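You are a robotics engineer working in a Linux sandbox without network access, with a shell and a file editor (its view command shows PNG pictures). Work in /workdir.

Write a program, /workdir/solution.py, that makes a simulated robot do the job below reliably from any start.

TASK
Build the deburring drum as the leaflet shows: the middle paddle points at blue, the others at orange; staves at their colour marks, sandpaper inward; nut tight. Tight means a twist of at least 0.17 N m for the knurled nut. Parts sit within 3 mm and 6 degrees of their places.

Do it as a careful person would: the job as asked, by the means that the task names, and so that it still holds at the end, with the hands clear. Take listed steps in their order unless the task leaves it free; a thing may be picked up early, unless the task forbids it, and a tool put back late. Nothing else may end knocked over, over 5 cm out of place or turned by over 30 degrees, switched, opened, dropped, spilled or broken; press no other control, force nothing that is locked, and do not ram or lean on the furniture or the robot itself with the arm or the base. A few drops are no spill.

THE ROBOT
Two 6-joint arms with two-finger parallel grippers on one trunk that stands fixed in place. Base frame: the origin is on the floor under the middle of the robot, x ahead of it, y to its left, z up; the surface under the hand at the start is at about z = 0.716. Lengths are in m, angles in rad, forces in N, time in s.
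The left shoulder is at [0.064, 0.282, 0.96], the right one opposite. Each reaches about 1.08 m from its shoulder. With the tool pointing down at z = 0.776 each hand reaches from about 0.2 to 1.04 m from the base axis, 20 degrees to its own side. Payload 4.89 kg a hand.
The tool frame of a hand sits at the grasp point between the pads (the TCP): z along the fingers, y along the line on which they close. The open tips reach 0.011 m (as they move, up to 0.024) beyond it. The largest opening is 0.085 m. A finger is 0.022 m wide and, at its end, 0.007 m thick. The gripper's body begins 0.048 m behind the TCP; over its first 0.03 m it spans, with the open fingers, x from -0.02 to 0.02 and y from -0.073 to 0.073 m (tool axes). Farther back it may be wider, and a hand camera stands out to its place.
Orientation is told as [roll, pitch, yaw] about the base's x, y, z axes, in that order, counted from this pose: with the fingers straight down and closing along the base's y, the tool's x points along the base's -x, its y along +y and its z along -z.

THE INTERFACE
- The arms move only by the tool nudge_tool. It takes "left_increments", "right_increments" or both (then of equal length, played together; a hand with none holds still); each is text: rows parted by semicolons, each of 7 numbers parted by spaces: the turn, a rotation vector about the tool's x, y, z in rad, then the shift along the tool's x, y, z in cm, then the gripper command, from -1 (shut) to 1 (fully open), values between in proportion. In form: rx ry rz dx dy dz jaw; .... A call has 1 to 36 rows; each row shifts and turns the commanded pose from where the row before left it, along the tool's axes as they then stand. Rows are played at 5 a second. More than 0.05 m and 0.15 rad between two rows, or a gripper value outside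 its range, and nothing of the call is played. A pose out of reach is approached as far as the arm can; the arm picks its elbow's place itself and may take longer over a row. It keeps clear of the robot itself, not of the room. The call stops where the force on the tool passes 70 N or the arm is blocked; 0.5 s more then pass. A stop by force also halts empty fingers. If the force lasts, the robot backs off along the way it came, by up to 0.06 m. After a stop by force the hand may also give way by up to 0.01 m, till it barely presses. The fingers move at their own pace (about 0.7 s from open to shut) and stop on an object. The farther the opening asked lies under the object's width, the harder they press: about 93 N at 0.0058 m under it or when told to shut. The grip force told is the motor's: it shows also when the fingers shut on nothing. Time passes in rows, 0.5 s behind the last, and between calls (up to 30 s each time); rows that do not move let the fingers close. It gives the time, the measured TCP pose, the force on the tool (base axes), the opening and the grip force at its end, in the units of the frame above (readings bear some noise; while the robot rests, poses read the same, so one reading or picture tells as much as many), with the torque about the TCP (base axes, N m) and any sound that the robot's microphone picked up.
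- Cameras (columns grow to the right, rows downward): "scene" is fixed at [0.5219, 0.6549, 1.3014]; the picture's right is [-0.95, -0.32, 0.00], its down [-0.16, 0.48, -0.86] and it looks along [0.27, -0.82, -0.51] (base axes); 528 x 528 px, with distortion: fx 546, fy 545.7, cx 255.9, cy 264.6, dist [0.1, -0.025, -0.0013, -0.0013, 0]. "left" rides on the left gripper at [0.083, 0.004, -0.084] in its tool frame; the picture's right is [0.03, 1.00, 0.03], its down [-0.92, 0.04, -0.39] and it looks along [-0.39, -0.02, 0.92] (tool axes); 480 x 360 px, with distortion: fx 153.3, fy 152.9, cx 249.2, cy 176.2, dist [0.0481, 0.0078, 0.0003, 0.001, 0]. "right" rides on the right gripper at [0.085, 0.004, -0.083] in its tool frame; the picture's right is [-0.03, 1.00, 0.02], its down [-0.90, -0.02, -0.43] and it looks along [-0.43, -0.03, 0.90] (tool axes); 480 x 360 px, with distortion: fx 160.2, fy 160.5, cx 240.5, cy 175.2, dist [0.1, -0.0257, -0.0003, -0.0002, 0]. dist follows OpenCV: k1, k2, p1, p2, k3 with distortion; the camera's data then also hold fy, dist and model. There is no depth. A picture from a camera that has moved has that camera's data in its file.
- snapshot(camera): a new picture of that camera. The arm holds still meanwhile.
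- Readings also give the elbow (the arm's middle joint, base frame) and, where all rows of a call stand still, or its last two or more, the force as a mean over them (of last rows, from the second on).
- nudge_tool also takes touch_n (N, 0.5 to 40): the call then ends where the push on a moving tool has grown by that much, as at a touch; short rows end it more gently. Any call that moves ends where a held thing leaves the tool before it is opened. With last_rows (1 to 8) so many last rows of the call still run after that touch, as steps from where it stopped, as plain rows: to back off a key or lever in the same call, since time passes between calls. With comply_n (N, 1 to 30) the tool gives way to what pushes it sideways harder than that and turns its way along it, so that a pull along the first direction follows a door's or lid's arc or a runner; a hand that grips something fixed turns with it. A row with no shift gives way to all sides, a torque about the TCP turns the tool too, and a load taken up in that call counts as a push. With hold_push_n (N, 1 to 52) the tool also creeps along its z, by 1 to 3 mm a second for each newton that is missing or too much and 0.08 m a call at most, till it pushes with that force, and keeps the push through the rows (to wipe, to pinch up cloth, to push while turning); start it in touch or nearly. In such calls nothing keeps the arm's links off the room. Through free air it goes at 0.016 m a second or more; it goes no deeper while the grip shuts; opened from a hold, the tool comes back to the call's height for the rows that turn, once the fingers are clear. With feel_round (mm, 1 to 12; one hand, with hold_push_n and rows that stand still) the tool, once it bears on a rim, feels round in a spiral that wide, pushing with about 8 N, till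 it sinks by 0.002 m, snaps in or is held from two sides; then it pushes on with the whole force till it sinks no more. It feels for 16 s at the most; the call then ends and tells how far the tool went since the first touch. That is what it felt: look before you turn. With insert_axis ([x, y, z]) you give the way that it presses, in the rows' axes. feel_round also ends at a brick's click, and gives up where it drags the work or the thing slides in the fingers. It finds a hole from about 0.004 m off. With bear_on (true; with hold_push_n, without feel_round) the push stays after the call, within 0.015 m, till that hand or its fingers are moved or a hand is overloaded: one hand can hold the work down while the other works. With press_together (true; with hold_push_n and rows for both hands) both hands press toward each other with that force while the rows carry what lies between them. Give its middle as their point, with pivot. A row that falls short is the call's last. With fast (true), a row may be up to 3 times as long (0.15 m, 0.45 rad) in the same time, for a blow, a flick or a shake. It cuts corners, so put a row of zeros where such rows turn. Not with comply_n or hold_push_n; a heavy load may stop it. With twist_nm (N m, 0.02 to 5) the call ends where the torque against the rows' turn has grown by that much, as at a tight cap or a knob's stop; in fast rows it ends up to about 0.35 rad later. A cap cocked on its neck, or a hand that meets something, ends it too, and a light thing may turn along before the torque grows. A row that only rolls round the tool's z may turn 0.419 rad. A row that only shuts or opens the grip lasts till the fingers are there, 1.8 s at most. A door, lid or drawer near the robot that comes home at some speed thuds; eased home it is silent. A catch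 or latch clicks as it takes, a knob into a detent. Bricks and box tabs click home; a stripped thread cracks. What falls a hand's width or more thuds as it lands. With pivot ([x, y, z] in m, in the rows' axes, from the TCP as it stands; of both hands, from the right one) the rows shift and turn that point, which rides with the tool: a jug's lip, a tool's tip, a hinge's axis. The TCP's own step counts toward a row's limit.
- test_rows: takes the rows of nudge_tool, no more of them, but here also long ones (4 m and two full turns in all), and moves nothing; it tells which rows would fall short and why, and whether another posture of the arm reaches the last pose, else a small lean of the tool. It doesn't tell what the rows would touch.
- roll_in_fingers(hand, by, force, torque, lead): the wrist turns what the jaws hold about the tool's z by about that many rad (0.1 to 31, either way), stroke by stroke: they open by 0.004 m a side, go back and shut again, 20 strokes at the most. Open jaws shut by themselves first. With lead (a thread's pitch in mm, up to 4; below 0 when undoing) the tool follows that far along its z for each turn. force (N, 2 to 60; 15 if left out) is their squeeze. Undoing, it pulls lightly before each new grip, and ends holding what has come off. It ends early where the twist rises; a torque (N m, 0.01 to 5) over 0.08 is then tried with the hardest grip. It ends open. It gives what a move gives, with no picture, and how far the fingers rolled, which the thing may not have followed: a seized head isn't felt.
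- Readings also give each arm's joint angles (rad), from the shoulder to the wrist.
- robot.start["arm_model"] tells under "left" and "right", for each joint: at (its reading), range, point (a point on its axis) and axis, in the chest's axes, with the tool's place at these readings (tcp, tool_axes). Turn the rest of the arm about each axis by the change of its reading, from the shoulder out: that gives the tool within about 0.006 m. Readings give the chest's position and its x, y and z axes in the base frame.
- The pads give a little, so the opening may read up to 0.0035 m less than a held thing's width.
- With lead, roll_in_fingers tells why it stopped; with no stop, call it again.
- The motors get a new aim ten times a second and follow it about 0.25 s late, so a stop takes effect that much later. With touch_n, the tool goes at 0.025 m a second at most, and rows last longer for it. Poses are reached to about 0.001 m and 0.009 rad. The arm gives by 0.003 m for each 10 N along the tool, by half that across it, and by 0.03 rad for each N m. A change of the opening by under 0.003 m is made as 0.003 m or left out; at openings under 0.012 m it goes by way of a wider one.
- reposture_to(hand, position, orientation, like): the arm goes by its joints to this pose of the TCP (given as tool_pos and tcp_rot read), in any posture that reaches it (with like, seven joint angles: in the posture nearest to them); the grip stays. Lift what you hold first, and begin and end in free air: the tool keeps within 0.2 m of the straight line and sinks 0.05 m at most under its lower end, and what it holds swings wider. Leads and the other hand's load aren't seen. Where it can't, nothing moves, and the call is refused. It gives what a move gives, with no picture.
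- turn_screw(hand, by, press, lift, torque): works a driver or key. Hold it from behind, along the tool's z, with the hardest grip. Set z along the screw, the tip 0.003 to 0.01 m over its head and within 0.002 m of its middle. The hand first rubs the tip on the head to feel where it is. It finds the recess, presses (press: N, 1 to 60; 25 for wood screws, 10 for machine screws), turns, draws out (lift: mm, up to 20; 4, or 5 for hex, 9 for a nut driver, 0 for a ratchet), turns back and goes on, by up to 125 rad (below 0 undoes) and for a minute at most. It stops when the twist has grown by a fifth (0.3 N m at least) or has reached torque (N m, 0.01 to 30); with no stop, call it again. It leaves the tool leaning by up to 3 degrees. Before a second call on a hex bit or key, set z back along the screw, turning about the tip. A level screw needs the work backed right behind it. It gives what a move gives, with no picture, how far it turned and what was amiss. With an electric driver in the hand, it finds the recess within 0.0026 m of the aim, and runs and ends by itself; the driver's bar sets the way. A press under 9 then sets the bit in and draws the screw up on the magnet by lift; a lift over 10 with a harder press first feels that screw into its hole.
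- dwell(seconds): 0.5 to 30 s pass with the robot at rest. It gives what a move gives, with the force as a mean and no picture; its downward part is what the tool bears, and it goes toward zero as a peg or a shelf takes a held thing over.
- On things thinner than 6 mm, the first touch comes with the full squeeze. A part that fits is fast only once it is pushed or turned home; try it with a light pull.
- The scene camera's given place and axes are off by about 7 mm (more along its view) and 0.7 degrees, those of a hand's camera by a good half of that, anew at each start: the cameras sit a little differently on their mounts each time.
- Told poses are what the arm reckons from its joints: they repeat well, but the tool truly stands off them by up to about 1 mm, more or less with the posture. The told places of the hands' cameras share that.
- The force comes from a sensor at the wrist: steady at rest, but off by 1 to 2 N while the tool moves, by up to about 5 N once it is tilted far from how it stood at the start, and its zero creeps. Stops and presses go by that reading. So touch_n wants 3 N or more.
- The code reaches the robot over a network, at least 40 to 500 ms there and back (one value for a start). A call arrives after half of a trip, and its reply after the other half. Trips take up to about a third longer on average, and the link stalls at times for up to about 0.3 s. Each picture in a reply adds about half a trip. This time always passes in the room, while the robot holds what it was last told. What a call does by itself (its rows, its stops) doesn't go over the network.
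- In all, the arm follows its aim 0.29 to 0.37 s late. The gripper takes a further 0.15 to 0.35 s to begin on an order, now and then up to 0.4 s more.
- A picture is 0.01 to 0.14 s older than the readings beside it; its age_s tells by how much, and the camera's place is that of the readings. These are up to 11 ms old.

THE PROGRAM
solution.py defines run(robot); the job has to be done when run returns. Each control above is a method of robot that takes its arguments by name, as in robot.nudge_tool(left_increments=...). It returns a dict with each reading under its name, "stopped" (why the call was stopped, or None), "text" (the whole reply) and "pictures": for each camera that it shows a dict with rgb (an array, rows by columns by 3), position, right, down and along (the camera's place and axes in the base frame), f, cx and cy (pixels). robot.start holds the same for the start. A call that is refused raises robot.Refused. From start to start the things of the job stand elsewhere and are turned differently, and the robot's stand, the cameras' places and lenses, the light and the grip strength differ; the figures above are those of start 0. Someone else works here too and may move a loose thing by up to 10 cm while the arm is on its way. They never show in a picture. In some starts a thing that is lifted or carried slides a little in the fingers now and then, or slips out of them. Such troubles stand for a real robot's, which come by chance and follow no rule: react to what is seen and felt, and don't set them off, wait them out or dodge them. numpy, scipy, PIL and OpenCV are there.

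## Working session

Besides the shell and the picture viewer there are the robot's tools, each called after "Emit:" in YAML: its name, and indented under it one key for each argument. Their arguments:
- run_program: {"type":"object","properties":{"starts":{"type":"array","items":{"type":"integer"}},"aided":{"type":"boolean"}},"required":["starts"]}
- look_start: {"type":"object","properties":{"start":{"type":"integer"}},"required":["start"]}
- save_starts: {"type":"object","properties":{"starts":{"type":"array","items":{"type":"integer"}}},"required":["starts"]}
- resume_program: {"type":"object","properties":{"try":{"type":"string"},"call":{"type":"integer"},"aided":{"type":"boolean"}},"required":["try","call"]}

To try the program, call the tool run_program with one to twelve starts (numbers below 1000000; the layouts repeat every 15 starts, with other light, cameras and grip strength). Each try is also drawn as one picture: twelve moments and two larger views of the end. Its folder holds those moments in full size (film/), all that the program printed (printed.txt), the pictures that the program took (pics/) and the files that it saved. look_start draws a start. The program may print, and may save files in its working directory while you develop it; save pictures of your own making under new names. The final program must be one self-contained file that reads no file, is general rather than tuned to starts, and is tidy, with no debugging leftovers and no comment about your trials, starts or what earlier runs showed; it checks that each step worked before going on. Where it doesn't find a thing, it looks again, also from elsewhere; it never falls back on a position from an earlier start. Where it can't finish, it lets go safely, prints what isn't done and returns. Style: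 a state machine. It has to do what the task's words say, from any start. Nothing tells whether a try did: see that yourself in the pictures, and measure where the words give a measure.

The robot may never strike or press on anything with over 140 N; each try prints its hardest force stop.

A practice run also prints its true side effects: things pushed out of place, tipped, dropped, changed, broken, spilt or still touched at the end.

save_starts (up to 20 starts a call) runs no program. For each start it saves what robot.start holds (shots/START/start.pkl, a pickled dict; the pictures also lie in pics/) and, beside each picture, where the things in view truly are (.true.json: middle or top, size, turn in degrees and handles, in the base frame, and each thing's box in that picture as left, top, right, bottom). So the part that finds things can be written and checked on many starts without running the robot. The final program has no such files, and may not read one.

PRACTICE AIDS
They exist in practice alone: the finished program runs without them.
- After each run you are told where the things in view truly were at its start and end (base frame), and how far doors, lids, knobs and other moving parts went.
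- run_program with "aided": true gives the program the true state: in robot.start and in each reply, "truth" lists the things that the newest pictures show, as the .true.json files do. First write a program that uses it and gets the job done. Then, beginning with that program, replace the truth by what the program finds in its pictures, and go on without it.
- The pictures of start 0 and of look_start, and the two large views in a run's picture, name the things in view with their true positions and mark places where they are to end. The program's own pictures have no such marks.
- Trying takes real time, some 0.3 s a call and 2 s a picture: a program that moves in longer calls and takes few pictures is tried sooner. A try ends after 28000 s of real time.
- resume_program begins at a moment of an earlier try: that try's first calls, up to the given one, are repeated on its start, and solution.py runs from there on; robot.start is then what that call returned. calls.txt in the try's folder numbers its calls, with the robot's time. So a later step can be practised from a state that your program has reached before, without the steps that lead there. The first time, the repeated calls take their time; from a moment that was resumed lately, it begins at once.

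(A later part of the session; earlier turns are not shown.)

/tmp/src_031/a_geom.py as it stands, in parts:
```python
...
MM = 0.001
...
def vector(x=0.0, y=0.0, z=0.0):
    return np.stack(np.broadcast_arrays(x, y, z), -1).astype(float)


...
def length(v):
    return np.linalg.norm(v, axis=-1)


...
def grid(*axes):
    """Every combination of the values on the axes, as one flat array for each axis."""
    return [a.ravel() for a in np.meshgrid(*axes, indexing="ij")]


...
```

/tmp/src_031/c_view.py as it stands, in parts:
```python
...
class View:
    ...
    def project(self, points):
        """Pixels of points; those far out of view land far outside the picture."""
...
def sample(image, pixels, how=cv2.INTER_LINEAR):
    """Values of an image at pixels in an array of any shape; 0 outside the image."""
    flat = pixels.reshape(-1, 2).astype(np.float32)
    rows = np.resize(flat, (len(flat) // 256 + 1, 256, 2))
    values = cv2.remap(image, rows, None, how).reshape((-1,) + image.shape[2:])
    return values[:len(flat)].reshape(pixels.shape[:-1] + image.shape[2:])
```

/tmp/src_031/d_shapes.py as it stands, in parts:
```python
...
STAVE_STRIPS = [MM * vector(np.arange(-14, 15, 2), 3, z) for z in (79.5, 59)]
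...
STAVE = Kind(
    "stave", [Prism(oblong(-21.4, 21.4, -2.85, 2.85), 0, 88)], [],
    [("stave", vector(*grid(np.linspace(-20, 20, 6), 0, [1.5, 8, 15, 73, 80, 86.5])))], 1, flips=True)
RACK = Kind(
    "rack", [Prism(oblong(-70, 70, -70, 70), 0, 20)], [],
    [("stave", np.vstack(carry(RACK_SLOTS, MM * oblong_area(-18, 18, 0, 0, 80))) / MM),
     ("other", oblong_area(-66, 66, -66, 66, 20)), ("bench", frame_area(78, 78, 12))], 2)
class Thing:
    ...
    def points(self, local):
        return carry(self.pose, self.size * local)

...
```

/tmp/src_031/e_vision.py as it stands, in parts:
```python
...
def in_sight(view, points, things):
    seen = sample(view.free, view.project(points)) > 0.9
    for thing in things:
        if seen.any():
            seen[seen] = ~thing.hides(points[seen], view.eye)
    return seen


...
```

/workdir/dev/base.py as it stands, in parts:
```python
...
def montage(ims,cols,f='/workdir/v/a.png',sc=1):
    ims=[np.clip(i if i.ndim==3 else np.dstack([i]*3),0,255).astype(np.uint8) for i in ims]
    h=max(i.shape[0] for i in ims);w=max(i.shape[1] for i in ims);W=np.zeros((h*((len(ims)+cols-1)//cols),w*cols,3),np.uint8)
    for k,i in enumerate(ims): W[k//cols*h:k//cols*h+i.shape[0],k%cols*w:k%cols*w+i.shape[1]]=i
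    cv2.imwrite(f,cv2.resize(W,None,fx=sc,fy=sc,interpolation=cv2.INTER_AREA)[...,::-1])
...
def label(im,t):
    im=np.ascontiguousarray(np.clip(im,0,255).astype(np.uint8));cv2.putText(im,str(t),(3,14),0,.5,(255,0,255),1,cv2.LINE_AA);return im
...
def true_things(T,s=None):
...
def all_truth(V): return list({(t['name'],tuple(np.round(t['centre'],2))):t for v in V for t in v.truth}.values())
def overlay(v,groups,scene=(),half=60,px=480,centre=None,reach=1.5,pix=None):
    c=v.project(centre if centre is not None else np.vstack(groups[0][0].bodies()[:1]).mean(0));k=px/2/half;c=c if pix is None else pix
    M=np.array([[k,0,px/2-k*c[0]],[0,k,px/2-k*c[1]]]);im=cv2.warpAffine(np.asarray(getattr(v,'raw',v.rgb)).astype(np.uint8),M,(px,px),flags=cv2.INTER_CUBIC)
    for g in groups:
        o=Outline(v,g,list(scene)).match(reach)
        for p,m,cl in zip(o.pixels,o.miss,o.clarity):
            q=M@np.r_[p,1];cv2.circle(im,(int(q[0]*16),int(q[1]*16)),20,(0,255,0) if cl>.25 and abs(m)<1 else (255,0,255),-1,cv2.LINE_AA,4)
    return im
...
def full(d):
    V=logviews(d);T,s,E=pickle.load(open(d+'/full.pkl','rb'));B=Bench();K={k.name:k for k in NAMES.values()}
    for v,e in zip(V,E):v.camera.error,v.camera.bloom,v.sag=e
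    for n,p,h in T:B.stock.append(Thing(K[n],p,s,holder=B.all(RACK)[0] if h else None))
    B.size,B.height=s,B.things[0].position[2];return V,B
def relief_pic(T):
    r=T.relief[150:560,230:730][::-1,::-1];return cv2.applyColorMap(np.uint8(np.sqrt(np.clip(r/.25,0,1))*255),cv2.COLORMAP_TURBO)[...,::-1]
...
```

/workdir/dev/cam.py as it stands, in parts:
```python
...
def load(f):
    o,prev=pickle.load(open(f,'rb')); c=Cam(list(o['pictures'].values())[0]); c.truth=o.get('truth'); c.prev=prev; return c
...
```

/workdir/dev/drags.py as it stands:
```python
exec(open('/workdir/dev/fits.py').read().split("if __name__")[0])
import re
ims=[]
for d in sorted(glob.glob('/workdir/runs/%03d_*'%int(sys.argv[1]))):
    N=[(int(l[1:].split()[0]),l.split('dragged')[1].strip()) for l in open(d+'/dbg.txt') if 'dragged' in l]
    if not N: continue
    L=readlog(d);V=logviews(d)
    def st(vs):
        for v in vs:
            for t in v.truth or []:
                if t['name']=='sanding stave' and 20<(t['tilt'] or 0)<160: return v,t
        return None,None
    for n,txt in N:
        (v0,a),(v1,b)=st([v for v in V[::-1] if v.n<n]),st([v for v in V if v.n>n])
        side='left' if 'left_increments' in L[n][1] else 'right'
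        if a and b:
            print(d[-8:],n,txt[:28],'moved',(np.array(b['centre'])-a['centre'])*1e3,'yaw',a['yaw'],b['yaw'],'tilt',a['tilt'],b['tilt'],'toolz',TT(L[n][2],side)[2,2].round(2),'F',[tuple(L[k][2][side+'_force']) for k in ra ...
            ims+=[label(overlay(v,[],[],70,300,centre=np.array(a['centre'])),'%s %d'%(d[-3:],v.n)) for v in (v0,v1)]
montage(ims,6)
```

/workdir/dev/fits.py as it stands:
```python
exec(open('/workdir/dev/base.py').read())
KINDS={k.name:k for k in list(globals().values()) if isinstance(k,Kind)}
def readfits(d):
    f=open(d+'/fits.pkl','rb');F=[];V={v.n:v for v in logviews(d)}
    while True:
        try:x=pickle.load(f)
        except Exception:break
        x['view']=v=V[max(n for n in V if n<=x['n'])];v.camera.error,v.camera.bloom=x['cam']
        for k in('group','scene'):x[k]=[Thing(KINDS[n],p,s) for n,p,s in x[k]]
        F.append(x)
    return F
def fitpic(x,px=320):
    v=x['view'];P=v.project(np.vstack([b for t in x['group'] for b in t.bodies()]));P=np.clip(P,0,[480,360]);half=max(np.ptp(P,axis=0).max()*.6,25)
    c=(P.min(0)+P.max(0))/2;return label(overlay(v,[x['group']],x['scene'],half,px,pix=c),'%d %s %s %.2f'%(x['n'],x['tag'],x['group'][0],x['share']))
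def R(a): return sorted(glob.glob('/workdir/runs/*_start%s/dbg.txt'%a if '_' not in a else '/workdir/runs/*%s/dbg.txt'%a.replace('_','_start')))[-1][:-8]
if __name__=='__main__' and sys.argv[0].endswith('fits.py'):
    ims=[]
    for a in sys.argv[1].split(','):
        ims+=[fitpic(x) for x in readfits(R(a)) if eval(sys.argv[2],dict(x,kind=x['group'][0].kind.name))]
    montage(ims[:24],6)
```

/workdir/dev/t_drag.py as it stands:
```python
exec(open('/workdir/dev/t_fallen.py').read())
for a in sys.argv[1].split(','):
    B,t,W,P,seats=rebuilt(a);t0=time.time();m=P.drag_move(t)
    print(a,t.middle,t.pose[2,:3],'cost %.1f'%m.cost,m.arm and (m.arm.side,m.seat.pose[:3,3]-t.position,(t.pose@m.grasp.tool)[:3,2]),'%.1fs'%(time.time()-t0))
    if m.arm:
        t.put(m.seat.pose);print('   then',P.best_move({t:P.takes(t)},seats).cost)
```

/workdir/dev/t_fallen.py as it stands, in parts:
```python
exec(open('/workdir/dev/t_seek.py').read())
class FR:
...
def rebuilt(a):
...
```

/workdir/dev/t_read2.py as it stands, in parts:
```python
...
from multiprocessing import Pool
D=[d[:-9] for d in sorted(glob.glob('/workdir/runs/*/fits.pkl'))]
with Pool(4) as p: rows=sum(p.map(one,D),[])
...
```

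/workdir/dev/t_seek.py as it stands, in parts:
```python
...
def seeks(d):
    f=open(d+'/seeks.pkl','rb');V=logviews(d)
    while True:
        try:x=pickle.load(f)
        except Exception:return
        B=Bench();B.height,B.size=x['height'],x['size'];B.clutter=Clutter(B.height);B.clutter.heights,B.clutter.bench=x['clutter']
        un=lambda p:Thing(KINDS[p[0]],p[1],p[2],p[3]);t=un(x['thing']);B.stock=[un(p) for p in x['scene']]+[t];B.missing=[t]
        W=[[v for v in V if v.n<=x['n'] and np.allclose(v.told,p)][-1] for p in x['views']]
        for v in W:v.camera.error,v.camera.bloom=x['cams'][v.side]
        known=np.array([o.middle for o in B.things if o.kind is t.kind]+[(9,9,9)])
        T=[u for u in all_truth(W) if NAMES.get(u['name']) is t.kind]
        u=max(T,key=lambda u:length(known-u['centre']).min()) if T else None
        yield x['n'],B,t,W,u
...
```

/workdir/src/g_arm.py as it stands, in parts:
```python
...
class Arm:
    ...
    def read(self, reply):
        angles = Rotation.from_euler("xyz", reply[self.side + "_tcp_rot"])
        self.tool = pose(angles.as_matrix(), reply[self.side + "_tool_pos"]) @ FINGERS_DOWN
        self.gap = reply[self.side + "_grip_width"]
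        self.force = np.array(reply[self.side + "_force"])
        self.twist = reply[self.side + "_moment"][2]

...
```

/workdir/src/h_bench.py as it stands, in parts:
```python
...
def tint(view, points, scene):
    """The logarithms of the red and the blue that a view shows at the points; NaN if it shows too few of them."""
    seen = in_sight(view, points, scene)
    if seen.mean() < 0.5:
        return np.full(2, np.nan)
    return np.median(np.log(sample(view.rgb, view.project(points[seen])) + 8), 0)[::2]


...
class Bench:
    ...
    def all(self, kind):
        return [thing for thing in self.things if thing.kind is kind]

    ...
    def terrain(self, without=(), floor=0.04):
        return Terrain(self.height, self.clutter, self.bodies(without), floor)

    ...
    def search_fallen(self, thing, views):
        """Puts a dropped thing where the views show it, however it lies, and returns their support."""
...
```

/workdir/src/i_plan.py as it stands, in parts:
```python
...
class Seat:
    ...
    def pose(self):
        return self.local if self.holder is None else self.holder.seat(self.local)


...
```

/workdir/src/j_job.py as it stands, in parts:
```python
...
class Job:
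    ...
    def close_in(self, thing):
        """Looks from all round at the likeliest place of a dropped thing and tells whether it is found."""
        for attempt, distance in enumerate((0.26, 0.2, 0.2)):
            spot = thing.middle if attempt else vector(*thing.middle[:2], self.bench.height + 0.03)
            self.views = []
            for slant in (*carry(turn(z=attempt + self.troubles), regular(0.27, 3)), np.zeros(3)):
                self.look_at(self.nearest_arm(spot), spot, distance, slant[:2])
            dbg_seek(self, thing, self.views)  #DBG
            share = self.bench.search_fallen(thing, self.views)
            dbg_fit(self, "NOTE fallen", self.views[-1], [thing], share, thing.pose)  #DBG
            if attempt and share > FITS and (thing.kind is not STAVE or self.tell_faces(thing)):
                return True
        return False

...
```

View /workdir/v/a.png

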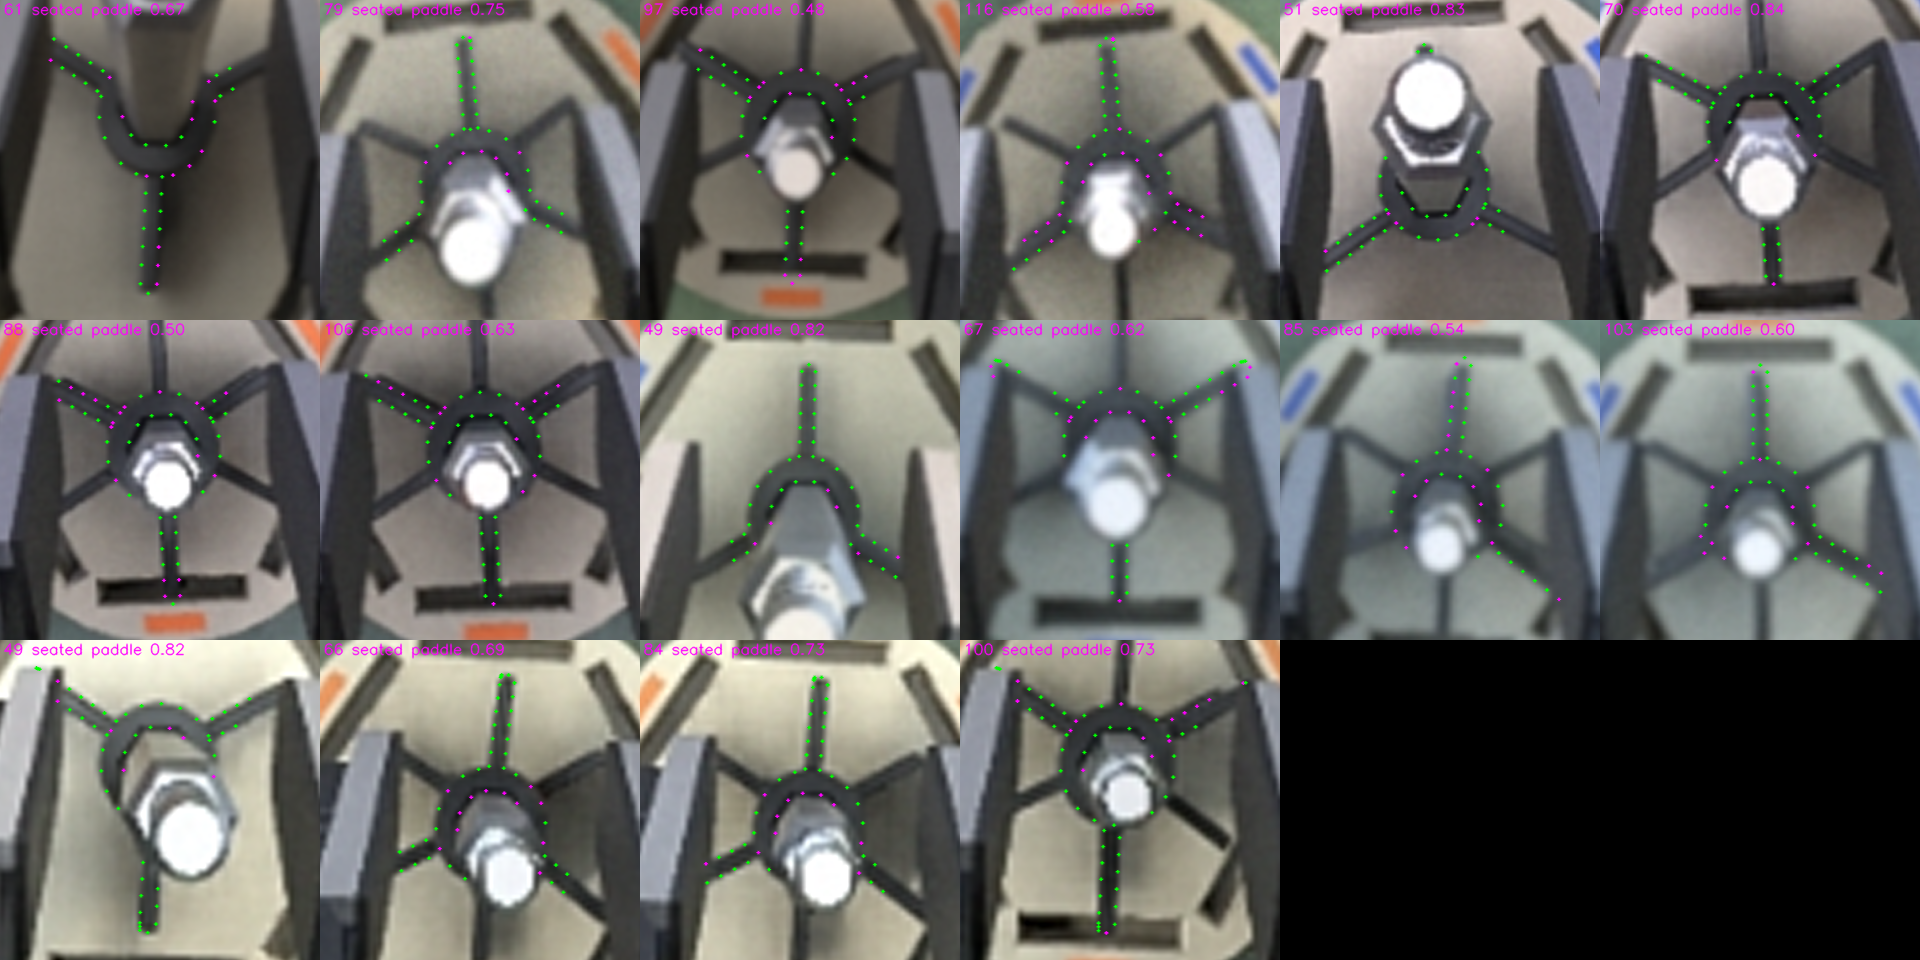

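Emit:
run_program:
  starts: [81,77,82,83]
  aided: true

```text
start 81: the program ran to its end; ended at 189 s after 71 calls; force stops 0; side effects: none; picture: runs/034_start81/film.png
truly, at the start (base frame, m): drum base middle [0.744, -0.11, 0.801], turned 22.0 degrees; sanding stave middle [0.764, 0.09, 0.771], turned -80.0 degrees; sanding stave middle [0.71, 0.08, 0.771], turned 99.0 degrees; sanding stave middle [0.819, 0.1, 0.771], turned -80.0 degrees; sanding stave middle [0.695, 0.159, 0.771], turned -80.0 degrees; sanding stave middle [0.804, 0.179, 0.771], turned -81.0 degrees; sanding stave middle [0.75, 0.169, 0.771], turned -80.0 degrees; drum paddle middle [0.599, 0.132, 0.73], turned 98.0 degrees; drum paddle middle [0.596, -0.25, 0.73], turned -88.0 degrees; drum paddle middle [0.586, -0.134, 0.73], turned -56.0 degrees; drum end disc middle [0.767, -0.306, 0.733], turned -157.0 degrees; ball bearing middle [0.569, -0.352, 0.723], turned 76.0 degrees; drive pulley middle [0.597, -0.033, 0.727], turned 119.0 degrees; knurled nut middle [0.625, -0.299, 0.726], turned -63.0 degrees; black plug middle [0.661, -0.408, 0.724], turned -35.0 degrees; green plug middle [0.783, -0.461, 0.723], turned 54.0 degrees
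truly, at the end (base frame, m): drum base middle [0.744, -0.11, 0.801], turned 22.0 degrees; sanding stave middle [0.764, 0.09, 0.771], turned -80.0 degrees; sanding stave middle [0.71, 0.08, 0.771], turned 99.0 degrees; sanding stave middle [0.805, -0.053, 0.733], turned 52.0 degrees; sanding stave middle [0.695, 0.159, 0.771], turned -80.0 degrees; sanding stave middle [0.804, 0.179, 0.771], turned -81.0 degrees; sanding stave middle [0.75, 0.169, 0.771], turned -80.0 degrees; drum paddle middle [0.599, 0.132, 0.73], turned 98.0 degrees; drum paddle middle [0.596, -0.25, 0.73], turned -88.0 degrees; drum paddle middle [0.586, -0.134, 0.73], turned -56.0 degrees; drum end disc middle [0.767, -0.306, 0.733], turned -157.0 degrees; ball bearing middle [0.569, -0.352, 0.723], turned 76.0 degrees; drive pulley middle [0.597, -0.033, 0.727], turned 119.0 degrees; knurled nut middle [0.625, -0.299, 0.726], turned -63.0 degrees; punch holder middle [0.539, 0.533, 0.725], turned -92.0 degrees; blue plug middle [0.569, -0.499, 0.723], turned -11.0 degrees

start 77: the program ran to its end; ended at 628 s after 214 calls; force stops 0; side effects: none; picture: runs/034_start77/film.png
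truly, at the start (base frame, m): drum base middle [0.781, -0.075, 0.802], turned -97.0 degrees; sanding stave middle [0.783, 0.155, 0.772], turned 106.0 degrees; sanding stave middle [0.888, 0.184, 0.772], turned 106.0 degrees; sanding stave middle [0.857, 0.093, 0.772], turned -74.0 degrees; sanding stave middle [0.836, 0.17, 0.772], turned -74.0 degrees; sanding stave middle [0.805, 0.078, 0.772], turned -76.0 degrees; sanding stave middle [0.91, 0.108, 0.772], turned 106.0 degrees; drum paddle middle [0.677, 0.123, 0.732], turned -100.0 degrees; drum paddle middle [0.636, -0.006, 0.732], turned -143.0 degrees; drum paddle middle [0.677, -0.214, 0.732], turned -18.0 degrees; drum end disc middle [0.692, -0.344, 0.736], turned -80.0 degrees; ball bearing middle [0.629, -0.098, 0.726], turned -114.0 degrees; drive pulley middle [0.552, -0.29, 0.729], turned -62.0 degrees; knurled nut middle [0.783, -0.221, 0.729], turned -113.0 degrees; red plug middle [0.564, -0.376, 0.725], turned -39.0 degrees; thumb nut middle [0.746, 0.279, 0.729], turned -93.0 degrees
truly, at the end (base frame, m): drum base middle [0.777, -0.078, 0.802], turned -94.0 degrees; sanding stave middle [0.729, -0.075, 0.772], turned 85.0 degrees; sanding stave middle [0.858, 0.092, 0.772], turned -75.0 degrees; sanding stave middle [0.804, -0.038, 0.772], turned 146.0 degrees; sanding stave middle [0.805, 0.078, 0.772], turned -75.0 degrees; sanding stave middle [0.798, -0.122, 0.772], turned -154.0 degrees; drum paddle middle [0.677, -0.214, 0.732], turned -18.0 degrees; drum end disc middle [0.692, -0.344, 0.736], turned -80.0 degrees; ball bearing middle [0.629, -0.098, 0.726], turned -114.0 degrees; drive pulley middle [0.552, -0.29, 0.729], turned -62.0 degrees; knurled nut middle [0.783, -0.221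, 0.729], turned -113.0 degrees; blue plug middle [0.518, -0.475, 0.725], turned -39.0 degrees; black plug middle [0.589, -0.478, 0.726], turned 7.0 degrees; yellow plug middle [0.655, -0.533, 0.725], turned -35.0 degrees; red plug middle [0.564, -0.376, 0.725], turned -39.0 degrees; green plug middle [0.724, -0.488, 0.725], turned 17.0 degrees

start 82: the program ran to its end; ended at 437 s after 168 calls; force stops 0; side effects: none; picture: runs/034_start82/film.png
truly, at the start (base frame, m): drum base middle [0.788, -0.113, 0.794], turned 113.0 degrees; sanding stave middle [0.749, 0.127, 0.765], turned -105.0 degrees; sanding stave middle [0.768, 0.205, 0.765], turned -104.0 degrees; sanding stave middle [0.695, 0.14, 0.765], turned -104.0 degrees; sanding stave middle [0.715, 0.219, 0.765], turned 76.0 degrees; sanding stave middle [0.822, 0.192, 0.765], turned 76.0 degrees; sanding stave middle [0.802, 0.113, 0.765], turned 76.0 degrees; drum paddle middle [0.59, -0.315, 0.724], turned 113.0 degrees; drum paddle middle [0.641, -0.031, 0.724], turned -49.0 degrees; drum paddle middle [0.608, -0.194, 0.724], turned 54.0 degrees; drum end disc middle [0.788, -0.296, 0.727], turned -7.0 degrees; ball bearing middle [0.595, -0.135, 0.717], turned 106.0 degrees; drive pulley middle [0.619, 0.152, 0.721], turned -90.0 degrees; knurled nut middle [0.673, -0.15, 0.721], turned -12.0 degrees; press punch middle [0.708, 0.381, 0.739], turned -103.0 degrees; thumb nut middle [0.666, 0.275, 0.721], turned -131.0 degrees
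truly, at the end (base frame, m): drum base middle [0.789, -0.113, 0.794], turned 114.0 degrees; sanding stave middle [0.828, -0.142, 0.765], turned -127.0 degrees; sanding stave middle [0.768, 0.205, 0.765], turned -104.0 degrees; sanding stave middle [0.744, -0.132, 0.765], turned -66.0 degrees; sanding stave middle [0.715, 0.219, 0.765], turned 76.0 degrees; sanding stave middle [0.822, 0.192, 0.765], turned 76.0 degrees; sanding stave middle [0.802, 0.113, 0.765], turned 76.0 degrees; drum paddle middle [0.59, -0.315, 0.724], turned 113.0 degrees; drum paddle middle [0.641, -0.031, 0.724], turned -49.0 degrees; drum paddle middle [0.608, -0.194, 0.724], turned 54.0 degrees; drum end disc middle [0.788, -0.296, 0.727], turned -7.0 degrees; ball bearing middle [0.595, -0.135, 0.717], turned 106.0 degrees; drive pulley middle [0.619, 0.152, 0.721], turned -90.0 degrees; knurled nut middle [0.671, -0.149, 0.721], turned -13.0 degrees; blue plug middle [0.536, -0.47, 0.717], turned -9.0 degrees; punch holder middle [0.678, 0.531, 0.718], turned -108.0 degrees

start 83: the program ran to its end; ended at 347 s after 139 calls; force stops 0; side effects: none; picture: runs/034_start83/film.png
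truly, at the start (base frame, m): drum base middle [0.873, 0.065, 0.806], turned -47.0 degrees; sanding stave middle [0.914, 0.323, 0.778], turned -77.0 degrees; sanding stave middle [0.863, 0.311, 0.778], turned -77.0 degrees; sanding stave middle [0.83, 0.226, 0.778], turned -77.0 degrees; sanding stave middle [0.88, 0.237, 0.778], turned 103.0 degrees; sanding stave middle [0.931, 0.249, 0.778], turned -77.0 degrees; sanding stave middle [0.812, 0.3, 0.778], turned -77.0 degrees; drum paddle middle [0.718, 0.162, 0.74], turned -10.0 degrees; drum paddle middle [0.793, -0.087, 0.74], turned 37.0 degrees; drum paddle middle [0.761, -0.003, 0.74], turned 166.0 degrees; drum end disc middle [0.975, -0.121, 0.743], turned 177.0 degrees; ball bearing middle [1.012, 0.022, 0.734], turned 125.0 degrees; drive pulley middle [0.719, 0.07, 0.737], turned 61.0 degrees; knurled nut middle [0.792, -0.194, 0.737], turned 103.0 degrees; thumb nut middle [0.725, 0.416, 0.737], turned -103.0 degrees; press punch middle [0.73, 0.509, 0.756], turned -100.0 degrees
truly, at the end (base frame, m): drum base middle [0.871, 0.066, 0.806], turned -47.0 degrees; sanding stave middle [0.914, 0.323, 0.778], turned -77.0 degrees; sanding stave middle [0.863, 0.311, 0.778], turned -77.0 degrees; sanding stave middle [0.882, 0.021, 0.778], turned -167.0 degrees; sanding stave middle [0.88, 0.237, 0.778], turned 103.0 degrees; sanding stave middle [0.827, 0.079, 0.778], turned -107.0 degrees; sanding stave middle [0.812, 0.3, 0.778], turned -77.0 degrees; drum paddle middle [0.718, 0.162, 0.74], turned -10.0 degrees; drum paddle middle [0.793, -0.087, 0.74], turned 37.0 degrees; drum paddle middle [0.761, -0.003, 0.74], turned 166.0 degrees; drum end disc middle [0.975, -0.121, 0.743], turned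 177.0 degrees; ball bearing middle [1.012, 0.022, 0.734], turned 125.0 degrees; drive pulley middle [0.719, 0.07, 0.737], turned 61.0 degrees; knurled nut middle [0.792, -0.194, 0.737], turned 103.0 degrees; press punch middle [0.73, 0.509, 0.756], turned -100.0 degrees; punch holder middle [0.745, 0.651, 0.735], turned -77.0 degrees
```

```bash
cd /workdir && export OMP_NUM_THREADS=1 OPENBLAS_NUM_THREADS=1 && python dev/drags.py 34; python dev/story.py 34 | cut -c1-700; tail -22 runs/034_start81/dbg.txt | cut -c1-140; head -c 400 runs/034_start81/printed.txt
```

```text
_start77 68 [ 28.323 -42.388   0.   ] [  moved [ 29. -41.   0.] yaw -101.0 -101.0 tilt 90 90 toolz -0.94 F [(-0.6, 0.1, 5.7), (-0.6, -0.9, 4.3), (-0.2, -0.9, 2.7)]
_start77 90 [-42.388  28.323   0.   ] [- moved [-43.  28.   0.] yaw -101.0 -101.0 tilt 90 90 toolz -0.94 F [(0.0, -1.2, 5.7), (-1.3, -0.9, 4.5), (-0.8, -1.7, 3.0)]
_start82 71 [110.   -21.88   0.  ] [108. moved [109. -21.   0.] yaw 79.0 79.0 tilt 90 90 toolz -0.77 F [(-2.5, 3.3, 4.9), (-1.6, 2.9, 4.2), (-0.9, 2.8, 3.0)]
_start82 95 [-150.      29.837    0.   ] moved [-151.   30.    0.] yaw 79.0 79.0 tilt 90 90 toolz -1.0 F [(-0.7, 0.5, 0.9), (0.8, -0.6, 4.2), (-0.3, -0.2, 2.8)]
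_start83 68 [ 42.388 -28.323   0.   ] [  moved [ 42. -29.   0.] yaw 10.0 10.0 tilt 90 90 toolz -0.94 F [(-0.7, 0.5, 6.4), (-0.6, -0.4, 3.9), (0.1, -0.4, 2.5)]
_start83 89 [ 28.323 -42.388   0.   ] [  moved [ 28. -40.   0.] yaw 10.0 10.0 tilt 90 90 toolz -0.94 F [(0.6, -0.3, 0.9), (-0.3, 1.1, 6.0), (0.5, -0.3, 2.8)]
034_77: stL38 
    inj@39 f.86/t90/e5 f.83/t90 <takes inf paper up> <dragged [ 28.323 -42.388   0.   ] [ 29.555 -42.036   0.406] [-0.2 -0.9  2.7]> f.91/t90/e4 f.89/t90 <takes 5.2 paper up> <dragged [-42.388  28.323   0.   ] [-43.153  29.097   0.209] [-0.8 -1.7  3. ]> f.79/t90/e5 f.83/t90 <takes 8.7 paper up> stL38 <takes 7.1 paper up> stL38 <sunk 0.0> <takes 7.1 paper up> STR85c18 <takes 4.6 paper up> STL45c8 <sunk -0.6> stL-30 | Not done: the nut is not tight.
034_81: stL30 
    inj@40 f.92/t90 f.91/t90 <takes inf paper down> !there is no way to put orange stave on@62 <takes inf paper down> !there is no way to put orange stave on@66 <takes inf paper down> !there is no way to put orange stave on@70 | Not done: the orange stave is not on; the ora
034_82: stR30 
    inj@40 f.83/t90 f.84/t90 <takes inf paper down> <dragged [110.   -21.88   0.  ] [108.11  -21.151   0.945] [-0.9  2.8  3. ]> f.88/t90 f.86/t90 <takes 5.2 paper up> <dragged [-150.      29.837    0.   ] [-150.082   30.316    0.046] [-0.3 -0.2  2.8]> f.90/t90 f.86/t90 f.83/t90 <takes 6.2 paper down> stL65c6 stR30 <sunk -0.0> | Not done: the orange stave is not on; the nut
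034_83: stL25 
    inj@39 f.93/t90 f.90/t90 <takes 6.9 paper down> <dragged [ 42.388 -28.323   0.   ] [ 43.559 -28.444   0.444] [ 0.1 -0.4  2.5]> f.86/t90 f.93/t90 <takes 5.5 paper down> <dragged [ 28.323 -42.388   0.   ] [ 28.117 -39.416   0.443] [ 0.5 -0.3  2.8]> f.90/t90 f.93/t90 <takes 6.2 paper down> stL-45c6 stL38 | Not done: the orange stave is not on; the nut
[62 158] NOTE takes inf paper down
[62 158] TROUBLE there is no way to put the orange stave on
[62 158] RECOVER
[66 171]   locate rack 0.91 [-1.0 -0.5 0.0 0.0 -0.0 -0.1] ERR [-0.0 -0.0 0.0 0.3]
[66 171]   locate pulley 0.94 [0.6 -0.0 0.0 -0.0 0.0 -0.3] ERR [0.3 0.1 -0.1 0.0]
[66 171]   locate paddle 0.89 [-0.4 -0.1 0.0 -0.0 0.0 0.0] ERR [-0.1 0.5 -0.4 0.5]
[66 171]   locate orange stave 0.92 [-0.3 0.1 0.0 -0.0 -0.1 0.0] ERR [-0.2 -0.0 0.3 180.0] tilt 90
[66 171] missing []
[66 171] SEEK
[66 171] FIND
[66 171] NOTE takes inf paper down
[66 171] TROUBLE there is no way to put the orange stave on
[66 171] RECOVER
[70 180]   locate rack 0.91 [0.2 0.1 0.0 0.0 -0.0 0.0] ERR [0.2 0.1 0.0 0.3]
[70 180]   locate paddle 0.86 [0.4 -0.1 0.0 -0.0 0.0 -0.0] ERR [-0.2 0.4 -0.4 -0.3]
[70 180]   locate orange stave 0.92 [0.6 -0.4 0.0 -0.0 -0.0 0.0] ERR [0.3 -0.4 0.3 -180.0] tilt 90
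[70 180] missing []
[70 180] SEEK
[70 180] FIND
[70 180] NOTE takes inf paper down
[70 180] TROUBLE there is no way to put the orange stave on
[70 180] LEAVE
CARRY: injected orange stave 41/42
CHOOSE: there is no way to put the orange stave on
CHOOSE: there is no way to put the orange stave on
CHOOSE: there is no way to put the orange stave on
Not done: the orange stave is not on; the orange stave is not on; the orange stave is not on; the nut is not tight.
                                                                                                
```

```bash
cd /workdir && export OMP_NUM_THREADS=1 OPENBLAS_NUM_THREADS=1 && python dev/t_drag.py 034_81 && cat > dev/t_read3.py <<'E'
exec(open('/workdir/dev/t_fallen.py').read())
ims=[]
for n,B,t,W,u in seeks(R('034_82')):
    if not 80<n<100: continue
    B.search_fallen(t,W);print(n,t.middle,t.pose[2,:3],u['centre'])
    for v in W:
        for face in (1,-1):
            strips=[t.points(st*(1,face,1)) for st in STAVE_STRIPS]
            e,m=(tint(v,st,B.things) for st in strips);way=v.eye-strips[1].mean(0);fin=face*(way@t.pose[:3,1])/length(way)**2
            if fin>.5:
                print('  ',v.n,face,'%.1f'%fin,e,m,(e-m)@(-.5,1.5))
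                im=v.raw.copy()
                for p in v.project(np.vstack(strips))[::2]: im[int(p[1]+.5),int(p[0]+.5)]=255
                v.raw=im;ims.append(label(overlay(v,[],[],60,360,centre=t.middle),v.n))
B,t,W,P,seats=rebuilt('034_81');ims=ims[-4:]+[label(W[-1].raw,81),cv2.resize(relief_pic(B.terrain()),(440,360))]
montage(ims,3)
E
python dev/t_read3.py
```

```text
034_81 [ 0.805 -0.053  0.733] [-0.526 -0.85   0.001] cost inf ('left', array([0.025, 0.005, 0.   ]), array([ 0.296, -0.171, -0.94 ])) 3.3s
   then inf
81 [ 0.873 -0.222  0.715] [0. 1. 0.] [0.873, -0.222, 0.716]
   75 1 3.1 [5.136 3.852] [4.343 3.858] -0.40532779693603516
   77 1 3.1 [5.343 4.359] [4.696 4.2  ] -0.08368682861328125
   79 1 3.2 [5.444 4.578] [4.797 4.309] 0.08072233200073242
   81 1 3.4 [5.436 4.628] [4.765 4.278] 0.18978047370910645
89 [ 0.873 -0.222  0.715] [0. 1. 0.] [0.873, -0.222, 0.716]
   83 1 3.0 [5.46  4.677] [4.794 4.301] 0.23213696479797363
   85 1 2.7 [5.429 4.535] [4.773 4.286] 0.04599928855895996
   87 1 3.8 [5.373 4.237] [4.662 4.17 ] -0.25466203689575195
   89 1 3.3 [5.472 4.662] [4.811 4.316] 0.1892106533050537
```

View /workdir/v/a.png

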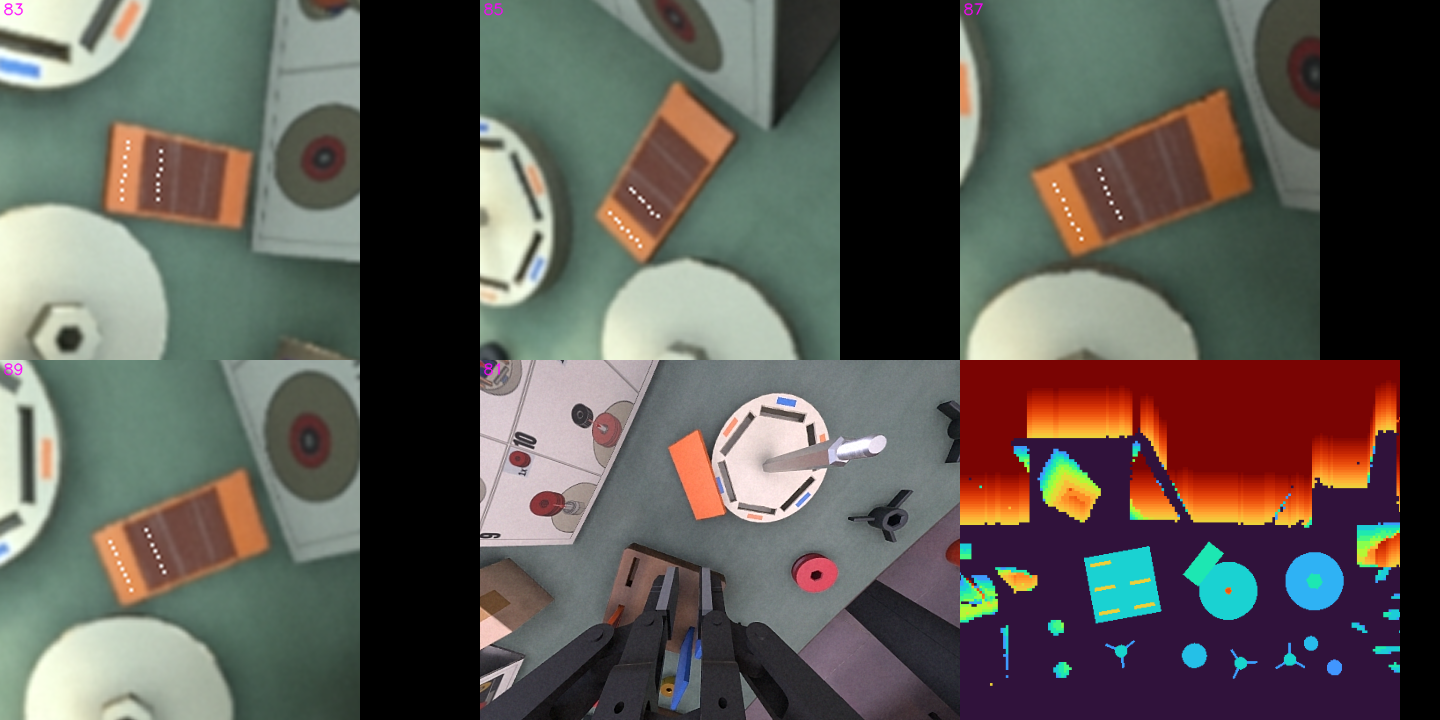

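```bash
cd /workdir && export OMP_NUM_THREADS=1 OPENBLAS_NUM_THREADS=1 && cat > dev/t_read3.py <<'E'
exec(open('/workdir/dev/t_fallen.py').read())
ims=[]
S=list(seeks(R('034_82')));print([s[0] for s in S])
for n,B,t,W,u in (S[1],S[-2],S[-1]):
    B.search_fallen(t,W);print(n,t.middle,t.pose[2,:3],u['centre'])
    for v in W:
        for face in (1,-1):
            strips=[t.points(st*(1,face,1)) for st in STAVE_STRIPS]
            e,m=(tint(v,st,B.things) for st in strips);way=v.eye-strips[1].mean(0);fin=face*(way@t.pose[:3,1])/length(way)**2
            if fin>.5:
                print('  ',v.n,face,'%.1f'%fin,e,m,'%.2f'%((e-m)@(1.5,-.5)))
                im=v.raw.copy()
                for p in v.project(np.vstack(strips))[::2]: im[int(p[1]+.5),int(p[0]+.5)]=255
                v.raw=im;ims.append(label(overlay(v,[],[],60,280,centre=t.middle),v.n))
montage(ims,6)
E
python dev/t_read3.py
```

```text
[54, 62, 81, 89, 103, 111, 123]
62 [ 0.765 -0.201  0.715] [-0.  1.  0.] [0.764, -0.201, 0.716]
   56 1 3.0 [5.454 5.082] [5.1   4.509] 0.24
   58 1 2.7 [5.464 5.007] [5.094 4.523] 0.31
   60 1 2.7 [5.527 4.888] [5.127 4.557] 0.44
   62 1 3.3 [5.513 5.084] [5.155 4.572] 0.28
111 [ 0.723 -0.191  0.715] [0. 1. 0.] [0.722, -0.192, 0.716]
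   105 1 3.7 [5.44  4.962] [4.934 4.376] 0.47
   107 1 3.3 [5.516 4.968] [5.087 4.528] 0.42
   109 1 2.8 [5.389 4.428] [4.863 4.297] 0.72
   111 1 3.3 [5.471 4.633] [4.941 4.368] 0.66
123 [ 0.722 -0.192  0.715] [0. 1. 0.] [0.722, -0.192, 0.716]
   117 1 3.6 [5.542 5.03 ] [5.116 4.57 ] 0.41
   119 1 3.3 [5.44  4.874] [4.99  4.433] 0.45
   121 1 2.9 [5.523 4.935] [5.082 4.528] 0.46
   123 1 3.3 [5.434 4.789] [4.924 4.359] 0.55
```

View /workdir/v/a.png

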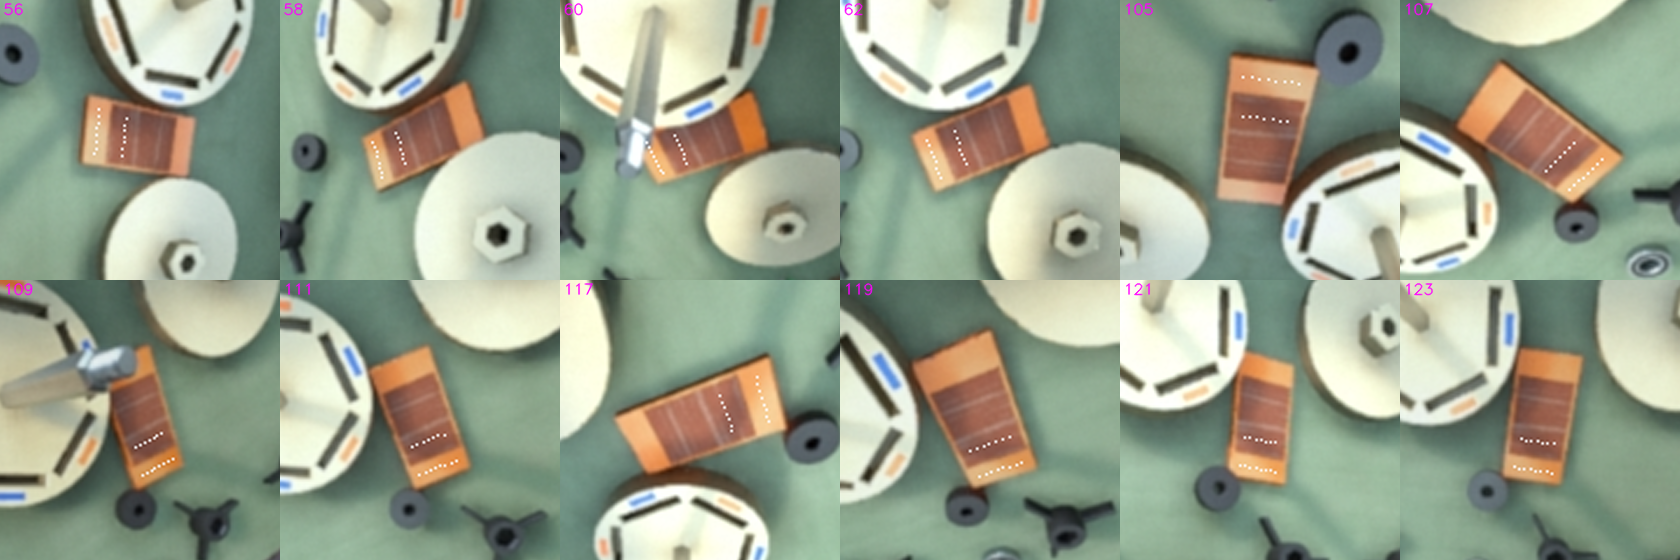

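```bash
cd /workdir && export OMP_NUM_THREADS=1 OPENBLAS_NUM_THREADS=1 && cat > dev/t_read4.py <<'E'
exec(open('/workdir/dev/t_seek.py').read())
ZS=(79.5,59,8.5,29)
def rgb(view, points, scene):
    seen = in_sight(view, points, scene)
    if seen.mean() < 0.5: return np.full(3,np.nan)
    return np.median(np.log(sample(view.rgb, view.project(points[seen])) + 8),0)
def rows_for(tag,v,s,things,lab):
    for face in (1,-1):
        strips=[s.points(MM*vector(np.arange(-14,15,2),3*face,z)) for z in ZS]
        way=v.eye-strips[1].mean(0);fin=face*(way@s.pose[:3,1])/length(way)**2
        if fin>.6:
            c=np.array([rgb(v,st,things) for st in strips])
            g=s.points(MM*vector(*grid(np.linspace(-24,24,24),3*face,np.linspace(92,-4,48))))
            if np.isfinite(c[:2]).all(): yield dict(tag=tag,n=v.n,lab=lab*face,face=face,fin=fin,c=c,pic=sample(v.rgb,v.project(g)).reshape(24,48,3).transpose(1,0,2))
out=[]
for d in [d[:-9] for d in sorted(glob.glob('/workdir/runs/*/fits.pkl'))]:
    try: FF=readfits(d)
    except Exception: continue
    name=d.split('/')[-1].replace('start','')
    F=[x for x in FF if x['tag']=='locate' and x['group'][0].kind is RACK and len(x['group'])==7]
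    if F and F[0]['view'].truth:
        TR=[t for t in true_things(all_truth([x['view'] for x in F[:3]]),F[0]['group'][0].size) if t.kind is STAVE]
        for x in F:
            for k,s in enumerate(x['group'][1:]):
                u=min(TR,key=lambda u:length(u.position-s.position),default=None)
                if u is not None and length(u.position-s.position)<.006: out+=rows_for((name,k),x['view'],s,x['group']+x['scene'],np.sign(s.pose[:3,1]@u.pose[:3,1]))
    if os.path.exists(d+'/seeks.pkl'):
        G={x['n']:x for x in FF if x['tag']=='NOTE fallen' and x['group'][0].kind is STAVE and x['share']>.7}
        try:
            for n,B,t,W,u in seeks(d):
                if n in G:
                    for v in W: out+=rows_for((name,'f',n),v,G[n]['group'][0],B.things,0)
        except Exception as e: print(name,e)
pickle.dump(out,open('/tmp/read4.pkl','wb'));print(len(out),sum(r['lab']==0 for r in out))
E
time python dev/t_read4.py; cat > dev/t_read5.py <<'E'
exec(open('/workdir/dev/base.py').read())
out=pickle.load(open('/tmp/read4.pkl','rb'))
C=np.array([r['c'] for r in out]);lab=np.array([r['lab'] for r in out]);D=C[:,0]-C[:,1];red=C[:,0,0]-C[:,0,2]
ims=[]
for sel,(a,b) in ((red>0,(0,1)),(red>0,(2,1)),(red<0,(2,1)),(red<0,(2,0))):
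    im=np.full((450,450,3),255,np.uint8);P=lambda x,y:(int(150+200*x),int(300-200*y))
    for g in np.arange(-.5,1.6,.25):cv2.line(im,P(g,-1),P(g,2),(120,)*3 if g==0 else (225,)*3);cv2.line(im,P(-1,g),P(2,g),(120,)*3 if g==0 else (225,)*3)
    for dd,l in zip(D[sel],lab[sel]):cv2.circle(im,P(dd[a],dd[b]),2,{1:(255,0,0),-1:(0,0,255),0:(0,160,0)}[l],-1)
    ims.append(label(im,'%s x=%s y=%s'%('orange' if red[sel][0]>0 else 'blue','rgb'[a],'rgb'[b])))
montage(ims,4)
E
python dev/t_read5.py
```

```text
1100 376
real	0m37.172s
user	0m28.577s
sys	0m4.083s
```

View /workdir/v/a.png

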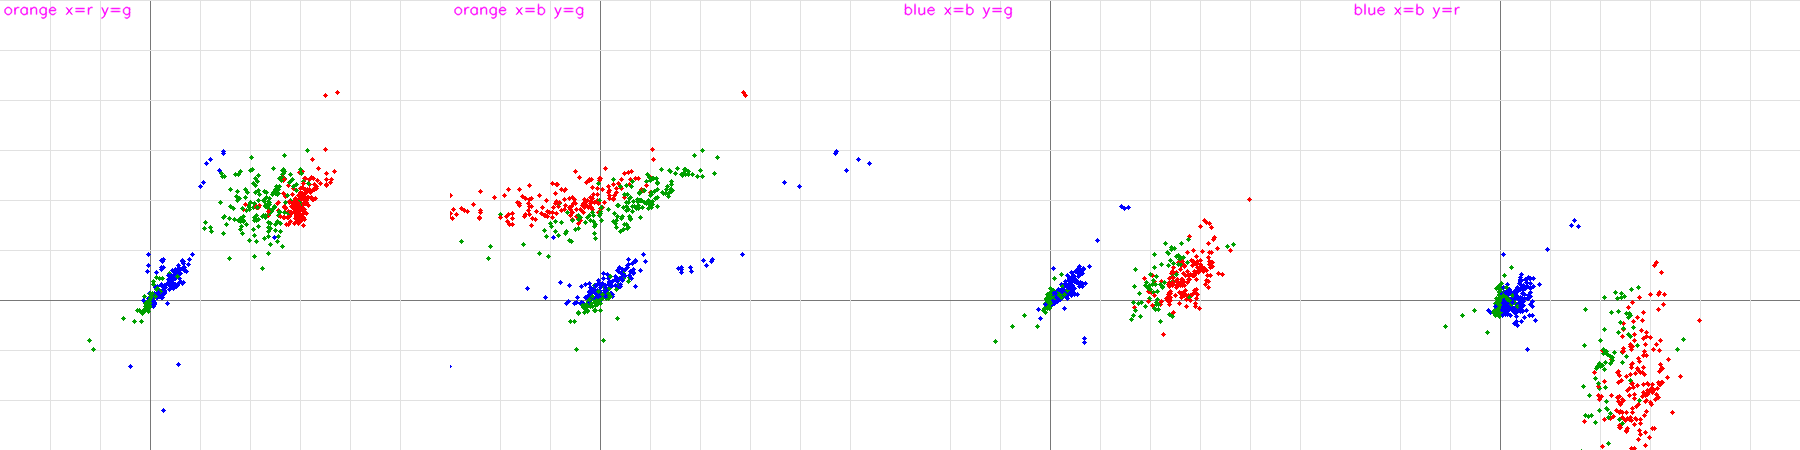

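```bash
cd /workdir && export OMP_NUM_THREADS=1 OPENBLAS_NUM_THREADS=1 && cat > dev/t_read6.py <<'E'
exec(open('/workdir/dev/base.py').read())
out=pickle.load(open('/tmp/read4.pkl','rb'))
C=np.array([r['c'] for r in out]);lab=np.array([r['lab'] for r in out]);D=C[:,0]-C[:,1];red=C[:,0,0]-C[:,0,2]
own=np.where(red>0,D[:,0],D[:,2]);ims=[]
idx=[i for i in np.argsort(own) if .18<own[i]<.42 or own[i]<-.1 or (lab[i]<0 and own[i]>.4)]
for i in idx:
    im=np.zeros((230,100,3),np.uint8);im[36:228,:96]=cv2.resize(np.uint8(np.clip(out[i]['pic'],0,255)),(96,192),interpolation=cv2.INTER_CUBIC)
    cv2.putText(im,'%+d %.2f'%(lab[i],own[i]),(2,14),0,.45,(255,255,255),1,cv2.LINE_AA);cv2.putText(im,'%s %.1f'%(out[i]['tag'][0][1:],out[i]['fin']),(2,30),0,.42,(255,255,255),1,cv2.LINE_AA);ims.append(im)
print(len(ims));montage(ims[:72],18)
E
python dev/t_read6.py
```

```text
43
```

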